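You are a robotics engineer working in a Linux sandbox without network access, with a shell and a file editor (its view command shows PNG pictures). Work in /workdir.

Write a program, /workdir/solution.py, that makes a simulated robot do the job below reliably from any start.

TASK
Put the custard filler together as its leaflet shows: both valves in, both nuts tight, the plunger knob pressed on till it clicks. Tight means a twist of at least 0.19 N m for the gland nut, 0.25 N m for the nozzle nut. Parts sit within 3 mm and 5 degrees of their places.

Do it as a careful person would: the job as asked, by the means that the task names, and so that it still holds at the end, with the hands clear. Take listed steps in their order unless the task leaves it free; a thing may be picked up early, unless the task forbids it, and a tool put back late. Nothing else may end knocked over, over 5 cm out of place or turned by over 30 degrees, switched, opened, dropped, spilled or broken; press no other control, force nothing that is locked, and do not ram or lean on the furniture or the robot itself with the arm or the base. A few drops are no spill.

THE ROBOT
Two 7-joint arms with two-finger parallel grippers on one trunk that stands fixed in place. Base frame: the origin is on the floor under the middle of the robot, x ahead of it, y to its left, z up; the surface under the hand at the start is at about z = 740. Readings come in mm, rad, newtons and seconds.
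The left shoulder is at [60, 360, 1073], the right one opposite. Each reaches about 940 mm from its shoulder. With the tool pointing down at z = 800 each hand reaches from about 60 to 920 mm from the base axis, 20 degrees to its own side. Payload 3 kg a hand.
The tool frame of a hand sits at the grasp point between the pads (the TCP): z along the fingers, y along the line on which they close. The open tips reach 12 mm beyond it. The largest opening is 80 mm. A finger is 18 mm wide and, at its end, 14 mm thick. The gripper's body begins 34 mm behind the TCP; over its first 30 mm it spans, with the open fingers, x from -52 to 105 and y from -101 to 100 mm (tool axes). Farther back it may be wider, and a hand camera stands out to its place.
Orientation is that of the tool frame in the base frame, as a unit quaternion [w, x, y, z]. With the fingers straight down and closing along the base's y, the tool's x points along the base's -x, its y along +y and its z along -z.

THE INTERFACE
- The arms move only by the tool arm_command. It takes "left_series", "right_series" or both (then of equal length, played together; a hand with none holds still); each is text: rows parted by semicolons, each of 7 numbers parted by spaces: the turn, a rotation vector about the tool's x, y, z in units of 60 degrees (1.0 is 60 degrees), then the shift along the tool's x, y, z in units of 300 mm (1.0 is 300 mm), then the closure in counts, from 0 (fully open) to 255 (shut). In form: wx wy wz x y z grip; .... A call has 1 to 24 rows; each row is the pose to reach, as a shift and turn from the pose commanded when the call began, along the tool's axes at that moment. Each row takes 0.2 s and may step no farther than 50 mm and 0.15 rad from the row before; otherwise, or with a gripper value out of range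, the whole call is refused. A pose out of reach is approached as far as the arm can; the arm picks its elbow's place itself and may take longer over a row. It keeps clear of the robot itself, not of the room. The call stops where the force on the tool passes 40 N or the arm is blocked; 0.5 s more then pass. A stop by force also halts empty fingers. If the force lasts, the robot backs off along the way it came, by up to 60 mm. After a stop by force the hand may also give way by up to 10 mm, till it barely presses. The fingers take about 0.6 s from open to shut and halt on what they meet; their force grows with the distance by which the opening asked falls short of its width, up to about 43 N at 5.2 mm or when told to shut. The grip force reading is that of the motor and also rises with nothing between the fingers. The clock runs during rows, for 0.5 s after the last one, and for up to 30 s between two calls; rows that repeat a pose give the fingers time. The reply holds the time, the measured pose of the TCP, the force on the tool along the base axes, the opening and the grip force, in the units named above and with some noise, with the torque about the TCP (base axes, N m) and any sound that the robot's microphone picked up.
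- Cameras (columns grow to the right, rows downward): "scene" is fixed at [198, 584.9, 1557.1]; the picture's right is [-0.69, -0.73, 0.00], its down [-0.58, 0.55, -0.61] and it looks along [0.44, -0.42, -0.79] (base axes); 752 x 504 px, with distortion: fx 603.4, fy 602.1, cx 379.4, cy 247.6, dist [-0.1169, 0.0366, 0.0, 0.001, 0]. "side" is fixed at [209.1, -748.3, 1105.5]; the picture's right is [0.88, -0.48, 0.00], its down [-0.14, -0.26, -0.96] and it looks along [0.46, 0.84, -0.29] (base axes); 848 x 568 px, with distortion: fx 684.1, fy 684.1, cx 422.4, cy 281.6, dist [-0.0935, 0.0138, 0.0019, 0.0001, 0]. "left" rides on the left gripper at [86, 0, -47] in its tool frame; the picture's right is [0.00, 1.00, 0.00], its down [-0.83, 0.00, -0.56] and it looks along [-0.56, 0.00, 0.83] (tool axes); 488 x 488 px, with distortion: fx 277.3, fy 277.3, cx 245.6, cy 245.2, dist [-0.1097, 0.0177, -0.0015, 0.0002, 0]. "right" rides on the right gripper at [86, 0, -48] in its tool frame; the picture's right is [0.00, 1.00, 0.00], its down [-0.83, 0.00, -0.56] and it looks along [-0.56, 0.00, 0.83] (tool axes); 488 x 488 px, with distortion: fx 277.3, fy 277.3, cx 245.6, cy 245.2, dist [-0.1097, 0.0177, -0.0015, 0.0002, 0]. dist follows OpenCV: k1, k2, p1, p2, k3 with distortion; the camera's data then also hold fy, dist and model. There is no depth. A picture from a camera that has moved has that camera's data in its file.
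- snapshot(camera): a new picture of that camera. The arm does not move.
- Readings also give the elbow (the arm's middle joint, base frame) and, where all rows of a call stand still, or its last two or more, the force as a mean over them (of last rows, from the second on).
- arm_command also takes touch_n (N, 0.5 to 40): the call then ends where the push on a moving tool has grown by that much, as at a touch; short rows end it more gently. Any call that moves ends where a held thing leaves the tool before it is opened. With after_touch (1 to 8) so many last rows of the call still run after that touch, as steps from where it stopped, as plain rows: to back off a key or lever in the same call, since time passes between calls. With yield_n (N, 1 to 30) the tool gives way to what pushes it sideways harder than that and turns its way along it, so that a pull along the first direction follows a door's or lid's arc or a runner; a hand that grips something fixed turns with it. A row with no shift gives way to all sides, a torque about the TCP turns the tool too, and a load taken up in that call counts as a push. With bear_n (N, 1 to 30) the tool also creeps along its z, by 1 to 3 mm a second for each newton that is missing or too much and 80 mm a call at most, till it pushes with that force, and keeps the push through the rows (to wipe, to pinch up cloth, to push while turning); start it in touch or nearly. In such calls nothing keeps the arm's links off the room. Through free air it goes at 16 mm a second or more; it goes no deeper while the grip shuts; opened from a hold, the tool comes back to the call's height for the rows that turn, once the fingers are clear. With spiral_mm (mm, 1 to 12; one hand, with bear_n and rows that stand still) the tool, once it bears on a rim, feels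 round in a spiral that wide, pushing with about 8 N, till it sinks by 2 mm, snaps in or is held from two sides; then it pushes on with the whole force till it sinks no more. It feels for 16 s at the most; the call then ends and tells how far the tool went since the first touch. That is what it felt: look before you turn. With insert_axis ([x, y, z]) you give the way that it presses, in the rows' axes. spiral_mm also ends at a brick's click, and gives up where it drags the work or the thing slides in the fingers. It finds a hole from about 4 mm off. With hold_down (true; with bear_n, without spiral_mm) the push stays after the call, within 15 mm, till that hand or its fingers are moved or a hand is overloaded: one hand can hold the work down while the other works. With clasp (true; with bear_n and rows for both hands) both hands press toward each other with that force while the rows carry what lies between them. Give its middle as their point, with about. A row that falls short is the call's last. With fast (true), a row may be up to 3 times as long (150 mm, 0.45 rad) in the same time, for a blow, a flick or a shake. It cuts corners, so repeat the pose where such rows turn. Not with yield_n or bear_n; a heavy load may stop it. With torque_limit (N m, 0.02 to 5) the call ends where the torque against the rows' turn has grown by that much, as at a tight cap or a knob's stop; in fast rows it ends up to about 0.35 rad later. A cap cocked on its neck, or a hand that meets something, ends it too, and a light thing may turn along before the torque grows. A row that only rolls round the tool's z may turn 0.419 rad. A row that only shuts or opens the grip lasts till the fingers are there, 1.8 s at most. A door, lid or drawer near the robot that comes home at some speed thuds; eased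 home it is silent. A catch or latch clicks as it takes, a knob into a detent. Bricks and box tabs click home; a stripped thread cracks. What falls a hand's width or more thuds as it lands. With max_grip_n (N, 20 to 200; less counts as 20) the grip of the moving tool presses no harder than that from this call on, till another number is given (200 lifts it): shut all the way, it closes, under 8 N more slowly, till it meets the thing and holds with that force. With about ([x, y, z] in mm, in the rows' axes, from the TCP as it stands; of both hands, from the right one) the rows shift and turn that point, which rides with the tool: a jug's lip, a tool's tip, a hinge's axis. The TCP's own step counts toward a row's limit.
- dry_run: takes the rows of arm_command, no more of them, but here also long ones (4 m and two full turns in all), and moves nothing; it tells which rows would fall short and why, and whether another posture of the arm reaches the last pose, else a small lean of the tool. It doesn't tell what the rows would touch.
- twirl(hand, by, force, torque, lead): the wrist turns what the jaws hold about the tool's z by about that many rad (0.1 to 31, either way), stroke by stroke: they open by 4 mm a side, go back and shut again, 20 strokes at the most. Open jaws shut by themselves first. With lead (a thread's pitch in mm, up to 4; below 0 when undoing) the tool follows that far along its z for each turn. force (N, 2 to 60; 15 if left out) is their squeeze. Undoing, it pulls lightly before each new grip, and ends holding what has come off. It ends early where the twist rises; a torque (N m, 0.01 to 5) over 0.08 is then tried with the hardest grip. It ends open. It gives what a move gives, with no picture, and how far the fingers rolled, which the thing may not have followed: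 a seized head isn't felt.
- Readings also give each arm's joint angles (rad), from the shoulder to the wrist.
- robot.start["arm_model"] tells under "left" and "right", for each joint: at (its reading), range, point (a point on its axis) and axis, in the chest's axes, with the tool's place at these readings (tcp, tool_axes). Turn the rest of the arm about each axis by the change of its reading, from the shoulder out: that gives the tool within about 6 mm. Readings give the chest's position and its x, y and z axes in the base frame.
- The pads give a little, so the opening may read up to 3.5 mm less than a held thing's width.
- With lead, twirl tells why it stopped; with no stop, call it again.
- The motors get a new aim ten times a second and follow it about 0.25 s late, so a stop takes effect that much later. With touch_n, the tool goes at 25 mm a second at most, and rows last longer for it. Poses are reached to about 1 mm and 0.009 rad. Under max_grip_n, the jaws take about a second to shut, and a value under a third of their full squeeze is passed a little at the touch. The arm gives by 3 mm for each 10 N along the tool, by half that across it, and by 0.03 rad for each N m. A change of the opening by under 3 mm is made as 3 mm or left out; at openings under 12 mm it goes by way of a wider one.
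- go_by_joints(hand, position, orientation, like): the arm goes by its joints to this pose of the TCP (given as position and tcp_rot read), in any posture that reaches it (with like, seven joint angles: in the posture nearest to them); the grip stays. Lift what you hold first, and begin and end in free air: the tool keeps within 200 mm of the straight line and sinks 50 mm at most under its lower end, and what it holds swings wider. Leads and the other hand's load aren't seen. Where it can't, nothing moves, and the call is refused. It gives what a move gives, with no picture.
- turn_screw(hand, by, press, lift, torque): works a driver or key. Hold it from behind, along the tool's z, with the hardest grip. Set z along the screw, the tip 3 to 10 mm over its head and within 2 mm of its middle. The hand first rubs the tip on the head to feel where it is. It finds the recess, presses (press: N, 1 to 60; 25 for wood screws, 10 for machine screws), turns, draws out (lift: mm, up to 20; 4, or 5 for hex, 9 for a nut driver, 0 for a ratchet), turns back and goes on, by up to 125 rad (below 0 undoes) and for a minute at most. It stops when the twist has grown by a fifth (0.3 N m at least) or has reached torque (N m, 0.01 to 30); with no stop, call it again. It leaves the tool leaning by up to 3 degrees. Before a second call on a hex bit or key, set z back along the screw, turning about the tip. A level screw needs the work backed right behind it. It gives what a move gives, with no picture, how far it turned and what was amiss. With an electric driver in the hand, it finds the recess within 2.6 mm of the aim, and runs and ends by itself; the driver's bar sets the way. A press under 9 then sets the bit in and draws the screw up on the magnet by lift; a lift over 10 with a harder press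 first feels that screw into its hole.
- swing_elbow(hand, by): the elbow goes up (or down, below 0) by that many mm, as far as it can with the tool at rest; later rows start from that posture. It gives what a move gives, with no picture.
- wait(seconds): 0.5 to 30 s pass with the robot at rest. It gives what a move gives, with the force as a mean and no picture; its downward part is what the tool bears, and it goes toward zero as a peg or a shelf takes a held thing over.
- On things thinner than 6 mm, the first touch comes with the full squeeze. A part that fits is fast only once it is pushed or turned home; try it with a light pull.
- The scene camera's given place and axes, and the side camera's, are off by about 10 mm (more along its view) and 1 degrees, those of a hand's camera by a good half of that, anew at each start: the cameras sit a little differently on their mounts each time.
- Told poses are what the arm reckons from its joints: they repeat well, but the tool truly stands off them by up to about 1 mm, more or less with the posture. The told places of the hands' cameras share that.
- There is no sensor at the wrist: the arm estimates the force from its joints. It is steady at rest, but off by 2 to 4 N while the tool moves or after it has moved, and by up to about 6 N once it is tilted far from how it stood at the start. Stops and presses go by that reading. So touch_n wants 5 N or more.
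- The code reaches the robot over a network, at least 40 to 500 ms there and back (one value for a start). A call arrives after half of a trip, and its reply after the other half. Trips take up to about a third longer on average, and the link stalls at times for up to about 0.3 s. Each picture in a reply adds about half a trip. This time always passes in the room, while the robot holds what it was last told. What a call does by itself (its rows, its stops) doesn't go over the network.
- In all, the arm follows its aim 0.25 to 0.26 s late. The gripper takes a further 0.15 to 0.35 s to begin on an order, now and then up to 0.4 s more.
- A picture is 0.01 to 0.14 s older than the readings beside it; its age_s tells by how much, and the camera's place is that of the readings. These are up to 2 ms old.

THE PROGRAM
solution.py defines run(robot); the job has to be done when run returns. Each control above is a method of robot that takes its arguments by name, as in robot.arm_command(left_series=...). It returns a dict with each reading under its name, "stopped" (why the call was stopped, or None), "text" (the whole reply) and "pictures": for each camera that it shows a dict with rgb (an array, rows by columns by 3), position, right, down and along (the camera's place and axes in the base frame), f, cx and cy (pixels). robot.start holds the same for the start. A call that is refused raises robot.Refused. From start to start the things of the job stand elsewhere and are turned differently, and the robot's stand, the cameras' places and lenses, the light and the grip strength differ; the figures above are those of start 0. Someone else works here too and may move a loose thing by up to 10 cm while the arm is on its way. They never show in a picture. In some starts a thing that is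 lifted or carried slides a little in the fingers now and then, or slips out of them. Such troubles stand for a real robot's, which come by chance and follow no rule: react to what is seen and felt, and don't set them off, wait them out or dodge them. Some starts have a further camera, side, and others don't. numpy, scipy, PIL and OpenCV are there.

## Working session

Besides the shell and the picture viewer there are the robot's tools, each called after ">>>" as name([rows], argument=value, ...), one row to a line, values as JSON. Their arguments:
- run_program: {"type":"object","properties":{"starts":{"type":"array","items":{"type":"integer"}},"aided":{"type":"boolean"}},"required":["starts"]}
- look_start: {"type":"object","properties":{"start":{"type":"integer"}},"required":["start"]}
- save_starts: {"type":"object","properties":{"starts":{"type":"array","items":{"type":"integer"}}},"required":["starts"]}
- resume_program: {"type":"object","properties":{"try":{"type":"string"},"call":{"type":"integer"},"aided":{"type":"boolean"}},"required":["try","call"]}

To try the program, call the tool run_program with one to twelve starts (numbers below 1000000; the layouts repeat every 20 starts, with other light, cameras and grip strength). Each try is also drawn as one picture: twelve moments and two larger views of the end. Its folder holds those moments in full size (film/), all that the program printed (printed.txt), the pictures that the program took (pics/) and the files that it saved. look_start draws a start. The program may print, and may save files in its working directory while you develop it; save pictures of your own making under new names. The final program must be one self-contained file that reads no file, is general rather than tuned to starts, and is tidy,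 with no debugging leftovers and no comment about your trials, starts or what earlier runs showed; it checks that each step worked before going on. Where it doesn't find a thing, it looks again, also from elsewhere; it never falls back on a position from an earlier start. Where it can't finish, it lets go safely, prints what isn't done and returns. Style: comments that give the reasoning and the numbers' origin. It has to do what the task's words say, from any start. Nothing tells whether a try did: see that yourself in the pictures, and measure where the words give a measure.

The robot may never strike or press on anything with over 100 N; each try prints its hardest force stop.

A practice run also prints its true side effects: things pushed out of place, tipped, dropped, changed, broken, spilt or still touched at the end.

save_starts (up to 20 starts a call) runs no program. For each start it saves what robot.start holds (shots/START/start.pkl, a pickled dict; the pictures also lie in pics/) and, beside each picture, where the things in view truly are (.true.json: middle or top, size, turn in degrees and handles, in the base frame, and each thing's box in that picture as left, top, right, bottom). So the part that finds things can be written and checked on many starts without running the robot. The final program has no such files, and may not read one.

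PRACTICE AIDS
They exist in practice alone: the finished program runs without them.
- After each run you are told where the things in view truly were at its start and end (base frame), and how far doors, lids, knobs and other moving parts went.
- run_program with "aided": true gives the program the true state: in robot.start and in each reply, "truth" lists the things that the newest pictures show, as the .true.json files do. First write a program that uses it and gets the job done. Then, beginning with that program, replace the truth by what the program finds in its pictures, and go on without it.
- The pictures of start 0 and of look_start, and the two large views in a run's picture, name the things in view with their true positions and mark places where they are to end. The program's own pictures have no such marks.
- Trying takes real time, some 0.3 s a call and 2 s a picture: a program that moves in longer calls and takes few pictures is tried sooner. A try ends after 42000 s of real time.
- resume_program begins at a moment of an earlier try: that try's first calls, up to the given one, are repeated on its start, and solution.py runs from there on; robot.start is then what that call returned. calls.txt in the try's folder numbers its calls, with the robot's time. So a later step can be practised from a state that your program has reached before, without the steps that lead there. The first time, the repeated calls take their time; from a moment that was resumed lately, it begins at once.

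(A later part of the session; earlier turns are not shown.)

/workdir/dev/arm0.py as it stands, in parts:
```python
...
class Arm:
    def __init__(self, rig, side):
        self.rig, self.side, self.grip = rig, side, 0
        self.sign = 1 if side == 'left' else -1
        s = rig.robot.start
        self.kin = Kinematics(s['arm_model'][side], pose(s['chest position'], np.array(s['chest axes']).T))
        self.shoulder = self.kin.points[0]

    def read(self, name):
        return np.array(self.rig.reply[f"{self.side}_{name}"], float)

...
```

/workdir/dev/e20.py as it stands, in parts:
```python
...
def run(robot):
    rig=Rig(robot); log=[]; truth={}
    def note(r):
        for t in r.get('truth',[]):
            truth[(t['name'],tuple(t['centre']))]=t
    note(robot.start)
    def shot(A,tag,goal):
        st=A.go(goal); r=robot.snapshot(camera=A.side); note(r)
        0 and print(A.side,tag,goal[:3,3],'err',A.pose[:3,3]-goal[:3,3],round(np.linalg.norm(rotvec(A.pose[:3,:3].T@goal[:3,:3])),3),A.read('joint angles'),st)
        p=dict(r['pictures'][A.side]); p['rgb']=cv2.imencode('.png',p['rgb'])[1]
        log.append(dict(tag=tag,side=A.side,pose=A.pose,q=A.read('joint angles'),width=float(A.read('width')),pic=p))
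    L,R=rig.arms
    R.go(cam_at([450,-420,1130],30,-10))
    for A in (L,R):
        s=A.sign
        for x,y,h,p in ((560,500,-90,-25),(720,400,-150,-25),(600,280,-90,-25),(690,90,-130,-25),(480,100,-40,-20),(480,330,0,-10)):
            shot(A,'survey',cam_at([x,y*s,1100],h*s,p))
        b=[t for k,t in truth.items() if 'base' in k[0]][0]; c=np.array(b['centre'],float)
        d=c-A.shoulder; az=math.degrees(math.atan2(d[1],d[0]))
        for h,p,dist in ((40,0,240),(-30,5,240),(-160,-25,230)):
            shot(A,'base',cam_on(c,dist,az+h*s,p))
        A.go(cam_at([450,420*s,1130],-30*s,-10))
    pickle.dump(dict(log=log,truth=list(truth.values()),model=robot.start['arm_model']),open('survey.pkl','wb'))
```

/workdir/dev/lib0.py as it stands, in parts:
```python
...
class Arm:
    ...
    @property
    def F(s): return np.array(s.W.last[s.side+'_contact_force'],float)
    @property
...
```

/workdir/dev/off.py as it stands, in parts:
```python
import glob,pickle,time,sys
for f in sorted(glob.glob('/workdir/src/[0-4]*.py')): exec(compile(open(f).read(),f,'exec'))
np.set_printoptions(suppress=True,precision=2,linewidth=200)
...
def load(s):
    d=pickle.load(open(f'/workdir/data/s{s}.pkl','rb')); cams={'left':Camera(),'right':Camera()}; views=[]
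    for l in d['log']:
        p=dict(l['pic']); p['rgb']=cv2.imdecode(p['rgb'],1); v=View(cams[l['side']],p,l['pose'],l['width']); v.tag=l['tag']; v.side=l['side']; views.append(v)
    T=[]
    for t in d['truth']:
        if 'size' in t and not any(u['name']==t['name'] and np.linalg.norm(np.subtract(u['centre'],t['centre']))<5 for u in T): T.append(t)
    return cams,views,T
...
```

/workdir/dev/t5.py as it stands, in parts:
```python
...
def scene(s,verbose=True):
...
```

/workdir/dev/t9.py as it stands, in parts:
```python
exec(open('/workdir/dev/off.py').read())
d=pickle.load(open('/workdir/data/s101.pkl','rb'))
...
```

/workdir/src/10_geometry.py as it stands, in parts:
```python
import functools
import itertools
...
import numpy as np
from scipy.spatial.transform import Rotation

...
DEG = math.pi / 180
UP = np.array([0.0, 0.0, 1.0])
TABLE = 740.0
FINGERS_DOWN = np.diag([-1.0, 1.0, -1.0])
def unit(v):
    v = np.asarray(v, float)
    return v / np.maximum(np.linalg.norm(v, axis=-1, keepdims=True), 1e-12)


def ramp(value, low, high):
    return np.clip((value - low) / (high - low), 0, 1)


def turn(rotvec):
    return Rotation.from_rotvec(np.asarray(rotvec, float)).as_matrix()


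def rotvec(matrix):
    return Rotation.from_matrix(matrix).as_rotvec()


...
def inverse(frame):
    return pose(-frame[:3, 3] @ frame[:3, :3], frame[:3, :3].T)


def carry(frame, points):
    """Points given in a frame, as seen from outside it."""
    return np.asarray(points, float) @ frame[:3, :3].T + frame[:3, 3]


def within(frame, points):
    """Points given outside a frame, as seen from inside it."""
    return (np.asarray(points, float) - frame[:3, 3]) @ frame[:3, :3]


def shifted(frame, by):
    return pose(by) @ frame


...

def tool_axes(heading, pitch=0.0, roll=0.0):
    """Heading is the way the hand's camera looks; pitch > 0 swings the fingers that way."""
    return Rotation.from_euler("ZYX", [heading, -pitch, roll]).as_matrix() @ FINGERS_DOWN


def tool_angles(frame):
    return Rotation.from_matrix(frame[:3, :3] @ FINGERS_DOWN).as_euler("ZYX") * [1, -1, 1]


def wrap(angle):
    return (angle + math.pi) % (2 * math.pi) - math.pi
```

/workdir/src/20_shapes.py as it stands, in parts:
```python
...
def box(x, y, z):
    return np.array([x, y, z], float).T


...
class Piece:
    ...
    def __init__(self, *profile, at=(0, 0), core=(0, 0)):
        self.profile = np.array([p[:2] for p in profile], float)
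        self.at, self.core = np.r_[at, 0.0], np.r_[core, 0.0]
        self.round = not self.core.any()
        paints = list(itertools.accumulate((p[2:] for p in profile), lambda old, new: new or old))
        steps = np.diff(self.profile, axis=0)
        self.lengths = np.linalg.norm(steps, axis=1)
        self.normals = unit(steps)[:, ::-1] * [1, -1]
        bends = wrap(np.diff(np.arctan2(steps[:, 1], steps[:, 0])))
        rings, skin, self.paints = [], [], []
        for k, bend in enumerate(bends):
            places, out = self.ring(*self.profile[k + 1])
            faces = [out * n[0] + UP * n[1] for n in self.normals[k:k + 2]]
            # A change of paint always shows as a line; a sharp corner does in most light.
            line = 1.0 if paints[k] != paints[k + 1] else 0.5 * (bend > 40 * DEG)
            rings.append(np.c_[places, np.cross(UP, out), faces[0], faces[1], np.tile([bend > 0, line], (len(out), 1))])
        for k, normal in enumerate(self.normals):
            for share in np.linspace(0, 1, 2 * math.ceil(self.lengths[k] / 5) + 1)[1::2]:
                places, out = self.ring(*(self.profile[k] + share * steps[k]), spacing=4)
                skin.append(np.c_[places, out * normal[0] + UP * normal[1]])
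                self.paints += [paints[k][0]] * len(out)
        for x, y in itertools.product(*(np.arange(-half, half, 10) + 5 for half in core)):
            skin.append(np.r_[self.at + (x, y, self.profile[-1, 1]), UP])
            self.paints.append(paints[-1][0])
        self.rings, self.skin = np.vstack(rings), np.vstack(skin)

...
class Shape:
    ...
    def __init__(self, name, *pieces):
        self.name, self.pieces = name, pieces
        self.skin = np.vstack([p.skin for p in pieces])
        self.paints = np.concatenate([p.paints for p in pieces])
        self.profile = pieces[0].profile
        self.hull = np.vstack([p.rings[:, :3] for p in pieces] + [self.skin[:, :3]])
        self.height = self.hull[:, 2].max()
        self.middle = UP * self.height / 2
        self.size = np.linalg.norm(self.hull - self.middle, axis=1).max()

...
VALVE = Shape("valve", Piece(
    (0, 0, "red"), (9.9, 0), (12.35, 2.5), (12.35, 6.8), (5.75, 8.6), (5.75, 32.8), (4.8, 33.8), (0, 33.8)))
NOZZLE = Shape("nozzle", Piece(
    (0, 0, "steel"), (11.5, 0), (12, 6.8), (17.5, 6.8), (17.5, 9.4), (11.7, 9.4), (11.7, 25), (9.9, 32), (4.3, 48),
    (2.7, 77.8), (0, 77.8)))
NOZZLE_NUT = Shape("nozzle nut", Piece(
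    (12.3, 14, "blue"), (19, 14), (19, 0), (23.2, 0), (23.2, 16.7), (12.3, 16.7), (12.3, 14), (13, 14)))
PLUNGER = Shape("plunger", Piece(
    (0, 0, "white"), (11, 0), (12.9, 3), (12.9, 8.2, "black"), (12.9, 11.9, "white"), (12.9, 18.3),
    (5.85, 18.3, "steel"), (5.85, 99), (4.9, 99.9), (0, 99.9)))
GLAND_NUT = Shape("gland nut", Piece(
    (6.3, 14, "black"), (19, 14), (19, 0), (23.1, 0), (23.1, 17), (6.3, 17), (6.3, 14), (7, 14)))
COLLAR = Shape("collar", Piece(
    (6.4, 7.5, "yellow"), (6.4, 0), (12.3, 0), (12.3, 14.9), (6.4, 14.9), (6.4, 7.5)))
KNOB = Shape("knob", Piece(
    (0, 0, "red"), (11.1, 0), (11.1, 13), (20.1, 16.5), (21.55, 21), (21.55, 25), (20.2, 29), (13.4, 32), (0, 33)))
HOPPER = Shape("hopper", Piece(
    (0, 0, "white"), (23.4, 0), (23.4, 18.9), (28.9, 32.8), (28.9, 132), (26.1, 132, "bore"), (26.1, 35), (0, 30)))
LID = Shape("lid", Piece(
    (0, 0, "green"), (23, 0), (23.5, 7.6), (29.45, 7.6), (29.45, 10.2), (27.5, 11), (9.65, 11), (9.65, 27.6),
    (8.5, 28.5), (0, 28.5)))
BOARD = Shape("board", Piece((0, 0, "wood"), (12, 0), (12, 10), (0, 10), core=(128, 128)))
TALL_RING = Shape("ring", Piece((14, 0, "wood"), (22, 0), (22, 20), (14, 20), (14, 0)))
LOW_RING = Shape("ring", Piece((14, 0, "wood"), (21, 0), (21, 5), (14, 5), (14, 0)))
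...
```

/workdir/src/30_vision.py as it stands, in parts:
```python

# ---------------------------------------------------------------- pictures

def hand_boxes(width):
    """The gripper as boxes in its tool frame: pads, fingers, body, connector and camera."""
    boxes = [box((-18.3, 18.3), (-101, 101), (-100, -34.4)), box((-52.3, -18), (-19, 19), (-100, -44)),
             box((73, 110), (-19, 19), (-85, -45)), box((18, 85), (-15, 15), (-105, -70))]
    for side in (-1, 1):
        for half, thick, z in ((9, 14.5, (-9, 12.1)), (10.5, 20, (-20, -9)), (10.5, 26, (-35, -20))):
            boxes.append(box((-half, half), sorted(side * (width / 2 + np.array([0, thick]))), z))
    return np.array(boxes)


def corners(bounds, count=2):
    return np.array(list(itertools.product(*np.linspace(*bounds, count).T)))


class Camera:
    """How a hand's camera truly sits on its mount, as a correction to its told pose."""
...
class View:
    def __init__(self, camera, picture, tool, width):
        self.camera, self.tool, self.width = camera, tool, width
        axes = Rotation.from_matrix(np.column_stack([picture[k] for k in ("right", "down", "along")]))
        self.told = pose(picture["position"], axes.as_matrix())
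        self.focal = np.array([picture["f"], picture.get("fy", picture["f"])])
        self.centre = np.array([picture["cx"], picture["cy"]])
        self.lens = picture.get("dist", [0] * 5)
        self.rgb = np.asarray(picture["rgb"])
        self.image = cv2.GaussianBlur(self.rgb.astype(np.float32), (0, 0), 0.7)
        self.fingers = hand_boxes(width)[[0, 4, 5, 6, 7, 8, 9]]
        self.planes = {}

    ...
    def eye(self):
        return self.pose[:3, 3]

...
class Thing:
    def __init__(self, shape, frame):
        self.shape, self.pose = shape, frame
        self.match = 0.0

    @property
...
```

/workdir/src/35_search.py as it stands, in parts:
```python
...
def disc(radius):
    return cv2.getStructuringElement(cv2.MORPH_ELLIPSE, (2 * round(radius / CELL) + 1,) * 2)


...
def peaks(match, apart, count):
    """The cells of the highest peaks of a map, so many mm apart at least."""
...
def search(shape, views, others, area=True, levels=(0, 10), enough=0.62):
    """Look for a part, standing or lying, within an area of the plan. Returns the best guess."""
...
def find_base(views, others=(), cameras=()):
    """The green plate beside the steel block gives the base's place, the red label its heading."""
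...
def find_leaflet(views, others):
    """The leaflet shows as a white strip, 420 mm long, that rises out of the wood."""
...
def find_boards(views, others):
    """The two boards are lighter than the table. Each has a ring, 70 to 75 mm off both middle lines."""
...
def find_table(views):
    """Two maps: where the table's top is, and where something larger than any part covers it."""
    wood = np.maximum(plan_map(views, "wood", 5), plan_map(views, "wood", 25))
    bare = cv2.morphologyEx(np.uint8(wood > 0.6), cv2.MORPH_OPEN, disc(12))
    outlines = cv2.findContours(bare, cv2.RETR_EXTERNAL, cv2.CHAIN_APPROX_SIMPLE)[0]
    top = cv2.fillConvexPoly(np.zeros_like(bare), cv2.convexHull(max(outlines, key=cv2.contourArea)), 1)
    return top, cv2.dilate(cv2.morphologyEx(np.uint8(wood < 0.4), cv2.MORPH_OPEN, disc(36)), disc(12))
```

```bash
cd /workdir; cat > src/40_arm.py <<'E'


# ---------------------------------------------------------------- arms

OPEN = 80.0
STIFFNESS = 3.3  # N for each mm that the arm gives along the tool
GRIP_FORCE = 32  # the pads then slip on a nut at about 0.5 N m, which also keeps its thread from harm


class Trouble(Exception):
    """Something went otherwise than planned, so the step has to be taken up afresh."""


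class Kinematics:
    def __init__(self, model, chest, sign):
        self.sign, self.zero = sign, np.array(model["at"])
        self.points, self.hinges = carry(chest, model["point"]), unit(model["axis"]) @ chest[:3, :3].T
        self.tool = chest @ pose(model["tcp"], np.array(model["tool_axes"]).T)
        self.low, self.high = np.array(model["range"]).T + [[0.12], [-0.12]]
        self.low[3] = 0.8  # the arm is fully stretched with its elbow at 0.47; this spares 10 mm

    def azimuth(self, places):
        reach = places - self.points[0]
        return np.arctan2(reach[..., 1], reach[..., 0])

    def forward(self, joints):
        """The tool's place and axes, and each joint's place and hinge, for rows of joint angles."""
        axes, place = np.tile(np.eye(3), (len(joints), 1, 1)), np.zeros((len(joints), 3))
        points, hinges = [], []
        for point, hinge, angle in zip(self.points, self.hinges, (joints - self.zero).T):
            points.append(place + axes @ point)
            hinges.append(axes @ hinge)
            axes = axes @ turn(angle[:, None] * hinge)
            place = points[-1] - axes @ point
        return place + axes @ self.tool[:3, 3], axes @ self.tool[:3, :3], np.stack(points, 1), np.stack(hinges, 1)

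    def solve(self, frames):
        """Joint angles for some tool poses, with the elbow up (damped least squares).

        Also gives their strain: 0 far from the joints' ends, about 1 at one, infinite out of reach.
        """
        azimuth = self.azimuth(frames[:, :3, 3])
        roll = self.sign * (tool_angles(frames)[:, 0] - azimuth)
        middle = (self.low[6] + self.high[6]) / 2
        joints = np.tile([0, 0.4, 0, 1.8, 0, 1.0, 0], (len(frames), 1))
        joints[:, 0], joints[:, 6] = -self.sign * azimuth, middle + wrap(roll - middle)
        for _ in range(16):
            place, axes, points, hinges = self.forward(joints)
            error = np.c_[(frames[:, :3, 3] - place) / 300, rotvec(frames[:, :3, :3] @ axes.swapaxes(1, 2))]
            slopes = np.dstack([np.cross(hinges, place[:, None] - points) / 300, hinges])
            step = (slopes @ np.linalg.solve(slopes.swapaxes(1, 2) @ slopes + 0.002 * np.eye(6), error[..., None]))
            joints = np.clip(joints + step[..., 0].clip(-0.4, 0.4), self.low, self.high)
        strain = (ramp(np.minimum(joints - self.low, self.high - joints), 0.5, 0) ** 2).sum(1)
        strain += ramp(np.abs(joints[:, 4]), 1.0, 2.0)  # a far-turned forearm is near the wrist's flip
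        return joints, np.where(np.linalg.norm(error, axis=1) < 0.004, strain, np.inf)

    def balls(self, joints):
        """Centres and radii of balls round the wrist and the forearm."""
        place, axes, points, _ = self.forward(joints)
        flange = [place - back * axes[:, :, 2] for back in (135, 180, 225)]
        forearm = [points[:, 5] + share * (points[:, 3] - points[:, 5]) for share in (0, 0.25, 0.5)]
        return np.stack(flange + forearm, 1), np.array([50, 55, 60, 85, 75, 70])


class Arm:
    def __init__(self, rig, side):
        start = rig.robot.start
        self.rig, self.side, self.sign = rig, side, 1 if side == "left" else -1
        chest = pose(start["chest position"], np.array(start["chest axes"]).T)
        self.kinematics = Kinematics(start["arm_model"][side], chest, self.sign)
        self.camera = Camera()
        self.opening = OPEN
        self.load = self.held = None  # the thing in the fingers, and its pose in the tool frame
        self.load_width = 0.0

    def read(self, name):
        return np.array(self.rig.reply[f"{self.side}_{name}"], float)

    @property
    def pose(self):
        return pose(self.read("position"), Rotation.from_quat(np.roll(self.read("tcp_rot"), -1)).as_matrix())

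    @property
    def width(self):
        return float(self.read("width"))

    @property
    def push(self):
        """How hard the hand bears down on what is under it."""
        return self.read("contact_force")[2]

    def look(self):
        picture = self.rig.robot.snapshot(camera=self.side)["pictures"][self.side]
        return View(self.camera, picture, self.pose, self.width)

    def series(self, frames):
        steps = inverse(self.pose) @ np.array(frames)
        rows = np.c_[rotvec(steps[:, :3, :3]) / (60 * DEG), steps[:, :3, 3] / 300]
        grip = round(255 * (1 - self.opening / OPEN))
        return {self.side + "_series": "; ".join(" ".join(f"{v:.5f}" for v in row) + f" {grip}" for row in rows)}

    def play(self, frames, **options):
        """One call that leads the tool through some poses. Returns why it stopped early, if it did."""
        reply = self.rig.command(**self.series(frames), max_grip_n=GRIP_FORCE, **options)
        if self.load:
            self.load.pose = self.pose @ self.held
            if self.width < self.load_width - 3 or "left the tool" in (reply["stopped"] or ""):
                name, self.load.lost, self.load = self.load.shape.name, True, None
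                raise Trouble(f"the {name} slipped out of the fingers")
        return reply["stopped"]

    def line(self, start, goal, step, swing=None):
        """Poses along a straight line. The heading turns by swing, or else the shorter way."""
        angles, way = tool_angles(start), goal[:3, 3] - start[:3, 3]
        change = wrap(tool_angles(goal) - angles)
        if swing is not None:
            change[0] = swing + wrap(change[0] - swing)
        count = max(1, math.ceil(np.linalg.norm(way) / step), math.ceil(np.abs(change).sum() / 0.13))
        shares = np.arange(1, count + 1) / count
        return np.array([pose(start[:3, 3] + k * way, tool_axes(*(angles + k * change))) for k in shares])

    def swing(self, goal):
        """About how far the heading has to turn to a goal, so that the last joint stays in range."""
        roll = self.kinematics.solve(goal[None])[0][0, 6] - self.read("joint angles")[6]
        return self.sign * roll + self.kinematics.azimuth(goal[:3, 3]) - self.kinematics.azimuth(self.read("position"))

    def sweep(self, path):
        """Follow a path through free air, as far as a dry run finds it in reach."""
        for first in range(0, len(path), 22):  # 22 rows turn by less than half a turn
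            rows = path[first:first + 22]
            verdict = self.rig.robot.dry_run(**self.series(rows))["text"]
            stop = verdict if "fall short" in verdict else self.play([*rows, rows[-1]])
            if stop:
                raise Trouble(stop)

    def creep(self, goal, step=4.0, touch=8.0):
        """Go slowly in a straight line, up to a touch. Returns whether something was touched."""
        path = self.line(self.pose, goal, step)
        return any(self.play(path[first:first + 22], touch_n=touch) for first in range(0, len(path), 22))

    def settle(self, goal):
        """A move ends up to 1 mm off its aim; a second, short one takes most of that out."""
        for _ in range(2):
            miss = inverse(self.pose) @ goal
            if np.linalg.norm(miss[:3, 3]) + 50 * np.linalg.norm(rotvec(miss[:3, :3])) > 0.5:
                self.play([*self.line(self.pose, goal, 4), goal])

    def rise(self, by, step=8.0):
        self.play(self.line(self.pose, shifted(self.pose, UP * by), max(step, abs(by) / 22)))

    def set_opening(self, opening):
        """Move the fingers, and let go of what they hold. A change by under 3 mm would be left out."""
        self.load = None
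        if abs(opening - self.opening) >= 3:
            self.opening = min(opening, OPEN)
            self.play([self.pose] * 3)

    def boxes(self):
        """The hand as it is, with a box round its load."""
        boxes = hand_boxes(self.width, BODY_MARGIN)
        if self.load:
            points = carry(self.held, self.load.shape.hull)
            boxes = np.vstack([boxes, [[points.min(0), points.max(0)]]])
        return boxes


class Rig:
    """The robot, with its latest readings and all that it has heard."""

    def __init__(self, robot):
        self.robot, self.reply, self.sounds = robot, robot.start, []
        self.arms = [Arm(self, side) for side in ("left", "right")]

    def command(self, **arguments):
        self.reply = self.robot.arm_command(**arguments)
        self.sounds += [line for line in self.reply["text"].splitlines() if line.startswith("heard")]
        return self.reply
E
cat > src/50_scene.py <<'E'


# ---------------------------------------------------------------- the table and what is on it

BODY_MARGIN = 2.0  # the gripper's body is known less exactly than its fingertips
LEAST_GAP = 1.5
FAR_GAP = 30.0  # gaps are not measured beyond this
CLOTH_HEIGHT = 55.0  # of a crumpled napkin; taken for anything unknown that covers the table


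def box_gaps(frames, boxes, points):
    """For each tool pose, the least distance between the tool's boxes and some points."""
    frames, boxes = frames.astype(np.float32), boxes.astype(np.float32)
    local = (points.astype(np.float32) - frames[:, None, :3, 3]) @ frames[:, :3, :3]
    low, high = boxes[:, 0].min(0) - FAR_GAP, boxes[:, 1].max(0) + FAR_GAP
    which, index = np.nonzero((local[..., 2] < high[2]) & (local[..., 0] > low[0]) & (np.abs(local[..., 1]) < high[1]))
    near, gaps = local[which, index].T.copy(), np.full(len(frames), FAR_GAP ** 2, np.float32)
    squares = [sum(np.maximum(np.maximum(a - p, p - b), 0) ** 2 for p, a, b in zip(near, *bounds)) for bounds in boxes]
    np.minimum.at(gaps, which, np.min(squares, axis=0))
    return np.sqrt(gaps)


class Scene:
    def __init__(self, views, cameras):
        self.base = find_base(views, cameras=cameras)
        self.leaflet = find_leaflet(views, [self.base])
        self.furniture = [self.leaflet, *find_boards(views, [self.base, self.leaflet])]
        self.top, self.covered = find_table(views)
        self.parts, self.mounted = [], []
        x, y, z = np.moveaxis(within(self.leaflet.pose, PLAN + UP * TABLE), -1, 0)
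        known = (np.abs(x) < 290) & (z < 30) | (np.abs(within(self.base.pose, PLAN)[..., :2]) < (170, 110)).all(2)
        cloth = cv2.erode(self.covered & cv2.erode(self.top, disc(20)) & ~known, disc(16))[::2, ::2]
        self.cloth = PLAN[::2, ::2][cloth > 0] + UP * (TABLE + CLOTH_HEIGHT)
        self.area = cv2.dilate(self.top, disc(8)) * (1 - 0.75 * self.covered)

    def things(self, *without):
        return [t for t in (self.base, *self.furniture, *self.parts) if t not in without and not t.lost]

    def ground(self, points, margin=0.0):
        """The height of the table or board under each point."""
        boards = [(np.abs(within(t.pose, points)[..., :2]) < BOARD_HALF + margin).all(-1)
                  for t in self.furniture if t.shape is BOARD]
        return TABLE + BOARD.height * np.any(boards, axis=0)

    def obstacles(self, place, reach, *without):
        """Points on all that stands within reach of a place."""
        points = np.vstack([self.cloth] + [carry(t.pose, t.shape.cloud) for t in self.things(*without)])
        return points[np.linalg.norm(points[:, :2] - place[:2], axis=1) < reach]

    def gaps(self, frames, boxes, obstacles):
        """How far the hand stays from the obstacles and the table at each pose."""
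        tips = np.vstack([corners(bounds) for bounds in boxes]) @ frames[:, :3, :3].swapaxes(1, 2)
        tips += frames[:, None, :3, 3]
        gaps = np.minimum((tips[..., 2] - self.ground(tips, 2)).min(1), FAR_GAP)
        near = gaps > 0
        if near.any():
            obstacles = obstacles[obstacles[:, 2] > tips[near, :, 2].min() - FAR_GAP]
            gaps[near] = np.minimum(gaps[near], box_gaps(frames[near], boxes, obstacles))
        return gaps

    def strain(self, arm, frames, *without):
        """The arm's strain at each pose; infinite also where the wrist or forearm would touch."""
        joints, strain = arm.kinematics.solve(frames)
        centres, radii = arm.kinematics.balls(joints)
        tall = self.obstacles(frames[0, :3, 3], np.inf, *without)
        gaps = cKDTree(tall[tall[:, 2] > TABLE + 25][::3]).query(centres, distance_upper_bound=100)[0]
        gaps = np.minimum(gaps, centres[..., 2] - TABLE - BOARD.height) - radii
        return np.where(gaps.min(1) > 5, strain, np.inf)

    def carry_along(self, before):
        """What is mounted has moved with the base."""
        for part in self.mounted:
            part.pose = self.base.pose @ inverse(before) @ part.pose

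    def free_spots(self, near, count=2):
        """Places on bare, level wood with the most room round them, close to a given one."""
        taken = self.covered | (self.top == 0)
        points = np.vstack([carry(t.pose, t.shape.cloud) for t in self.things()])
        cells = ((points[:, :2] - PLAN[0, 0, :2]) / CELL).round().astype(int)
        taken[tuple(cells[((cells >= 0) & (cells < taken.shape)).all(1)].T)] = 1
        room = cv2.distanceTransform(np.uint8(taken == 0), cv2.DIST_L2, 5) * CELL
        merit = np.minimum(room, 90) - 0.12 * np.linalg.norm(PLAN[..., :2] - near, axis=2)
        places = [PLAN[cell] for cell in peaks(merit, 120, count)]
        return [place + UP * self.ground(place) for place in places]
E
cat > src/55_plan.py <<'E'


# ---------------------------------------------------------------- grasps

# Where each part can be gripped: from and to what height, and the diameter there.
GRIPS = {VALVE: [(9, 33, 11.5)], NOZZLE: [(52, 77, 8.2), (10.5, 25, 23.4)], NOZZLE_NUT: [(0.5, 16.5, 46.4)],
         PLUNGER: [(20, 99, 11.7)], GLAND_NUT: [(0.5, 16.5, 46.2)], COLLAR: [(0.5, 14.5, 24.6)],
         KNOB: [(18, 28, 43.1)], HOPPER: [(85, 131, 57.8)], LID: [(11.5, 27.5, 19.3)]}
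LEANS = np.array([0, -10, 10, -20, 20, -30, 30, -42, 42, -50, 50, -58, 58, -66, 66, -74, 74]) * DEG
PAD_MIDDLE, PAD_HALF = np.array([0, 0, 2.0]), np.array([9.0, 10.0])
PICK_PLAY, RELEASE_PLAY = (16.0, 9.0), 8.0  # how much wider than the part the fingers open

Grasp = collections.namedtuple("Grasp", "cost lean pose width")  # pose: of the tool in the part's frame
Plan = collections.namedtuple("Plan", "cost arm grasp frame opening")


def spins(step=15):
    return np.array([pose(axes=turn(UP * angle * DEG)) for angle in np.arange(0, 360, step)])


@functools.cache
def grasps(shape):
    """Ways to hold a part with its axis between the pads and the tool leaning against it, best first."""
    found = []
    for (low, high, width), lean in itertools.product(GRIPS[shape], LEANS):
        axes, ways = tool_axes(0, lean), []
        heights = np.arange(high + 4, low - 4, -min(6, (high - low) / 7))
        for across, height in itertools.product((0, -3, 3, -6, 6, -9, 9), heights):
            frame = pose((across, 0, height) - axes @ PAD_MIDDLE, axes)
            # The hold is the length of the line of contact, which counts less near a pad's border.
            contact = within(frame, UP * np.arange(low, high, 0.5)[:, None]) - PAD_MIDDLE
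            hold = 0.5 * ramp((PAD_HALF - np.abs(contact[:, ::2])).min(1), 0, 4).sum()
            if hold > 3:
                ways.append(Grasp(12 / min(hold, 13) + 1.5 * abs(lean), lean, frame, width))
        gaps = box_gaps(np.array([way.pose for way in ways]), hand_boxes(width + 4, BODY_MARGIN), shape.cloud)
        found += [way for way, gap in zip(ways, gaps) if gap >= LEAST_GAP]
    return sorted(found, key=lambda grasp: grasp.cost)


def levelled(frame):
    """A part's pose, turned about its own axis so that its y is level."""
    across = unit(np.cross(UP, frame[:3, 2]) + (0, 1e-6, 0))
    return pose(frame[:3, 3], Rotation.from_matrix(
        np.column_stack([np.cross(across, frame[:3, 2]), across, frame[:3, 2]])).as_matrix())


def tightness(gaps):
    """The cost of passing close by something."""
    return np.where(gaps >= LEAST_GAP, 3 / np.maximum(gaps, LEAST_GAP) + ramp(gaps, 12, 0), np.inf)


class Site:
    """A pose at which a part is picked up or put down, with the costs of the hand's ways round it."""

    def __init__(self, scene, arm, part, frame, drops=(0,)):
        self.scene, self.arm, self.part, self.drops = scene, arm, part, np.array(drops)
        self.frames = levelled(frame) @ spins()
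        self.obstacles = scene.obstacles(carry(frame, part.shape.middle), 210, part)

    def strains(self, tools):
        """Costs for each of some tool poses in the part's frame and each spin, there and 100 mm higher."""
        frames = (self.frames @ np.array(tools)[:, None]).reshape(-1, 4, 4)
        costs = np.full(len(frames), np.inf)
        # The fingers have to point downward and close about level.
        usable = (frames[:, 2, 2] < -0.25) & (np.abs(frames[:, 2, 1]) < 0.5)
        if usable.any():
            low = frames[usable]
            strain = self.scene.strain(self.arm, np.vstack([low, shifted(low, UP * 100)]), self.part)
            costs[usable] = strain.reshape(2, -1).max(0) + 1 + low[:, 2, 2] + np.abs(low[:, 2, 1])
            costs[usable] += 0.05 * np.abs(wrap(tool_angles(low)[:, 0] - self.arm.kinematics.azimuth(low[:, :3, 3])))
        return costs.reshape(len(tools), -1)

    def best(self, tool, opening, strains):
        """The cost, tool pose and height of letting go for the best spin of one grasp."""
        usable = np.isfinite(strains)
        frames = self.frames[usable] @ tool
        best = np.inf, None, None
        for drop in self.drops if usable.any() else ():
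            gaps = self.scene.gaps(shifted(frames, UP * drop), hand_boxes(opening, BODY_MARGIN), self.obstacles)
            costs = strains[usable] + tightness(gaps) + 0.4 * drop
            if costs.min() < best[0]:
                best = costs.min(), frames[costs.argmin()], drop
            if gaps.max() > 4:
                break
        return best


def plan_transfer(scene, arms, part, target, drops=(0,)):
    """The best way for an arm to take a part from where it rests to a target pose, or None."""
    ways = grasps(part.shape)
    typical = {way.lean: way.pose for way in reversed(ways)}
    faces = [part.pose]
    if part.shape is COLLAR:  # it fits either way up
        faces.append(part.pose @ pose(UP * COLLAR.height, turn((math.pi, 0, 0))))
    options = []
    for arm, face in itertools.product(arms, faces):
        sites = Site(scene, arm, part, face), Site(scene, arm, part, target, drops)
        strains = dict(zip(typical, zip(*(site.strains(list(typical.values())) for site in sites))))
        options += [(way.cost + sum(k.min() for k in strains[way.lean]), way, sites, strains[way.lean]) for way in ways]
    best = Plan(np.inf, None, None, None, None)
    for least, way, (source, goal), (picking, placing) in sorted(options, key=lambda option: option[0]):
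        if least + 1 >= best.cost:
            break
        for penalty, play in enumerate(PICK_PLAY):
            cost, frame, _ = source.best(way.pose, way.width + play, picking)
            cost += way.cost + penalty
            if cost + placing.min() < best.cost:
                cost += goal.best(way.pose, way.width + RELEASE_PLAY, placing)[0]
                if cost < best.cost:
                    best = Plan(cost, source.arm, way, frame, way.width + play)
                break
    return best if best.arm else None


def plan_strokes(scene, arms, nut, seat):
    """The arm, the grasp and the tool poses of the widest clockwise stroke round a nut, or None."""
    step = 4
    frames = (seat @ spins(step))[::-1]
    obstacles = scene.obstacles(seat[:3, 3], 210, nut)
    typical = {way.lean: way.pose for way in reversed(grasps(nut.shape)) if abs(way.lean) < 55 * DEG}
    tools = (frames @ np.array(list(typical.values()))[:, None]).reshape(-1, 4, 4)
    strains = [dict(zip(typical, scene.strain(arm, tools, nut).reshape(len(typical), -1))) for arm in arms]
    best = np.inf, None
    for way in grasps(nut.shape):
        if way.lean not in typical or way.cost + 2 > best[0]:
            continue
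        gaps = scene.gaps(frames @ way.pose, hand_boxes(way.width + RELEASE_PLAY, BODY_MARGIN), obstacles)
        for arm, strain in zip(arms, strains):
            costs = np.tile(strain[way.lean] + 0.5 * tightness(gaps), 2)
            for count in (4, 6, 9, 12, 16, 21, 27, 35):
                worst = np.lib.stride_tricks.sliding_window_view(costs, count).max(1)
                cost = way.cost + worst.min() + 160 / ((count - 1) * step)
                if cost < best[0]:
                    stroke = np.roll(frames, -worst.argmin(), 0)[:count] @ way.pose
                    best = cost, (arm, way, stroke)
    return best[1]
E
python - <<'E'
import re
s=open('/workdir/src/10_geometry.py').read()
s=s.replace("import functools","import collections\nimport functools").replace("from scipy.spatial.transform","from scipy.spatial import cKDTree\nfrom scipy.spatial.transform")
s=s.replace("Rotation.from_matrix(frame[:3, :3] @ FINGERS_DOWN)","Rotation.from_matrix(frame[..., :3, :3] @ FINGERS_DOWN)")
open('/workdir/src/10_geometry.py','w').write(s)
s=open('/workdir/src/20_shapes.py').read()
s=s.replace('''        self.height = self.hull[:, 2].max()
''','''        self.cloud = self.hull[np.unique(self.hull // 3, axis=0, return_index=True)[1]]  # thinned to 3 mm
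        self.height = self.hull[:, 2].max()
''')
s=s.replace('''        for x, y in itertools.product(*(np.arange(-half, half, 10) + 5 for half in core)):
''','''        for x, y in itertools.product(*(np.arange(-half, half, 10) + 5 for half in core)):
''')
s=s.replace("TALL_RING =","BOARD_HALF = 140\nTALL_RING =")
open('/workdir/src/20_shapes.py','w').write(s)
s=open('/workdir/src/30_vision.py').read()
s=s.replace('''def hand_boxes(width):
    """The gripper as boxes in its tool frame: pads, fingers, body, connector and camera."""
    boxes = [box((-18.3, 18.3), (-101, 101), (-100, -34.4)), box((-52.3, -18), (-19, 19), (-100, -44)),
             box((73, 110), (-19, 19), (-85, -45)), box((18, 85), (-15, 15), (-105, -70))]
''','''def hand_boxes(width, margin=0.0):
    """The gripper as boxes in its tool frame: body, connector, camera, its stalk, and the fingers."""
    boxes = [box((-18.3, 18.3), (-101, 101), (-100, -34.4)), box((-52.3, -18), (-19, 19), (-100, -44)),
             box((73, 110), (-19, 19), (-85, -45)), box((18, 85), (-15, 15), (-105, -70))]
    boxes = [bounds + [[-margin], [margin]] for bounds in boxes]
''')
s=s.replace("        self.match = 0.0\n","        self.match, self.lost = 0.0, False\n")
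open('/workdir/src/30_vision.py','w').write(s)
s=open('/workdir/dev/off.py').read().replace("[0-4]*.py","[0-5]*.py")
open('/workdir/dev/off.py','w').write(s)
E
cat > dev/t10.py <<'E'
# cache the scenes found in the surveys
exec(open('/workdir/dev/off.py').read())
for s in map(int,sys.argv[1:]):
    cams,views,T=load(s)
    sc=Scene(views,list(cams.values()))
    for sh in (LID,KNOB,NOZZLE_NUT,COLLAR,VALVE,VALVE,HOPPER,GLAND_NUT,PLUNGER,NOZZLE): sc.parts.append(search(sh,views,sc.things(),sc.area))
    G={id(v):k for k,v in globals().items() if isinstance(v,Shape) and k.isupper()}
    enc=lambda t:(G[id(t.shape)],t.pose)
    pickle.dump(dict(base=enc(sc.base),furniture=[enc(t) for t in sc.furniture],parts=[enc(t) for t in sc.parts],top=sc.top,covered=sc.covered,cloth=sc.cloth,area=sc.area),open(f'/workdir/data/scene{s}.pkl','wb'))
    print(s,len(sc.cloth),sc.cloth.min(0) if len(sc.cloth) else 0,sc.cloth.max(0) if len(sc.cloth) else 0)
E
export OPENBLAS_NUM_THREADS=1; python dev/t10.py $(seq 100 109) & python dev/t10.py $(seq 110 119); wait
```

```text
110 421 [ 680. -632.  795.] [ 912. -456.  795.]
111 591 [ 520. -840.  795.] [ 872. -656.  795.]
112 490 [ 616. -760.  795.] [ 968. -552.  795.]
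113 449 [ 632. -688.  795.] [ 864. -504.  795.]
114 534 [ 736. -680.  795.] [ 984. -456.  795.]
115 447 [ 632. -736.  795.] [ 864. -552.  795.]
116 522 [ 728. -744.  795.] [ 976. -552.  795.]
117 472 [ 632. -744.  795.] [ 864. -552.  795.]
118 498 [ 736. -792.  795.] [ 968. -600.  795.]
119 496 [ 536. -752.  795.] [ 760. -552.  795.]
100 476 [ 584. -688.  795.] [ 816. -504.  795.]
101 511 [ 616. -752.  795.] [ 920. -552.  795.]
102 554 [ 528. -776.  795.] [ 760. -552.  795.]
103 336 [ 688. -784.  795.] [ 920. -656.  795.]
104 464 [ 584. -688.  795.] [ 816. -504.  795.]
105 519 [ 536. -768.  795.] [ 760. -552.  795.]
106 473 [ 584. -632.  795.] [ 816. -456.  795.]
107 542 [ 520. -840.  795.] [ 864. -648.  795.]
108 475 [ 632. -744.  795.] [ 864. -552.  795.]
109 508 [ 680. -640.  795.] [ 920. -456.  795.]
```

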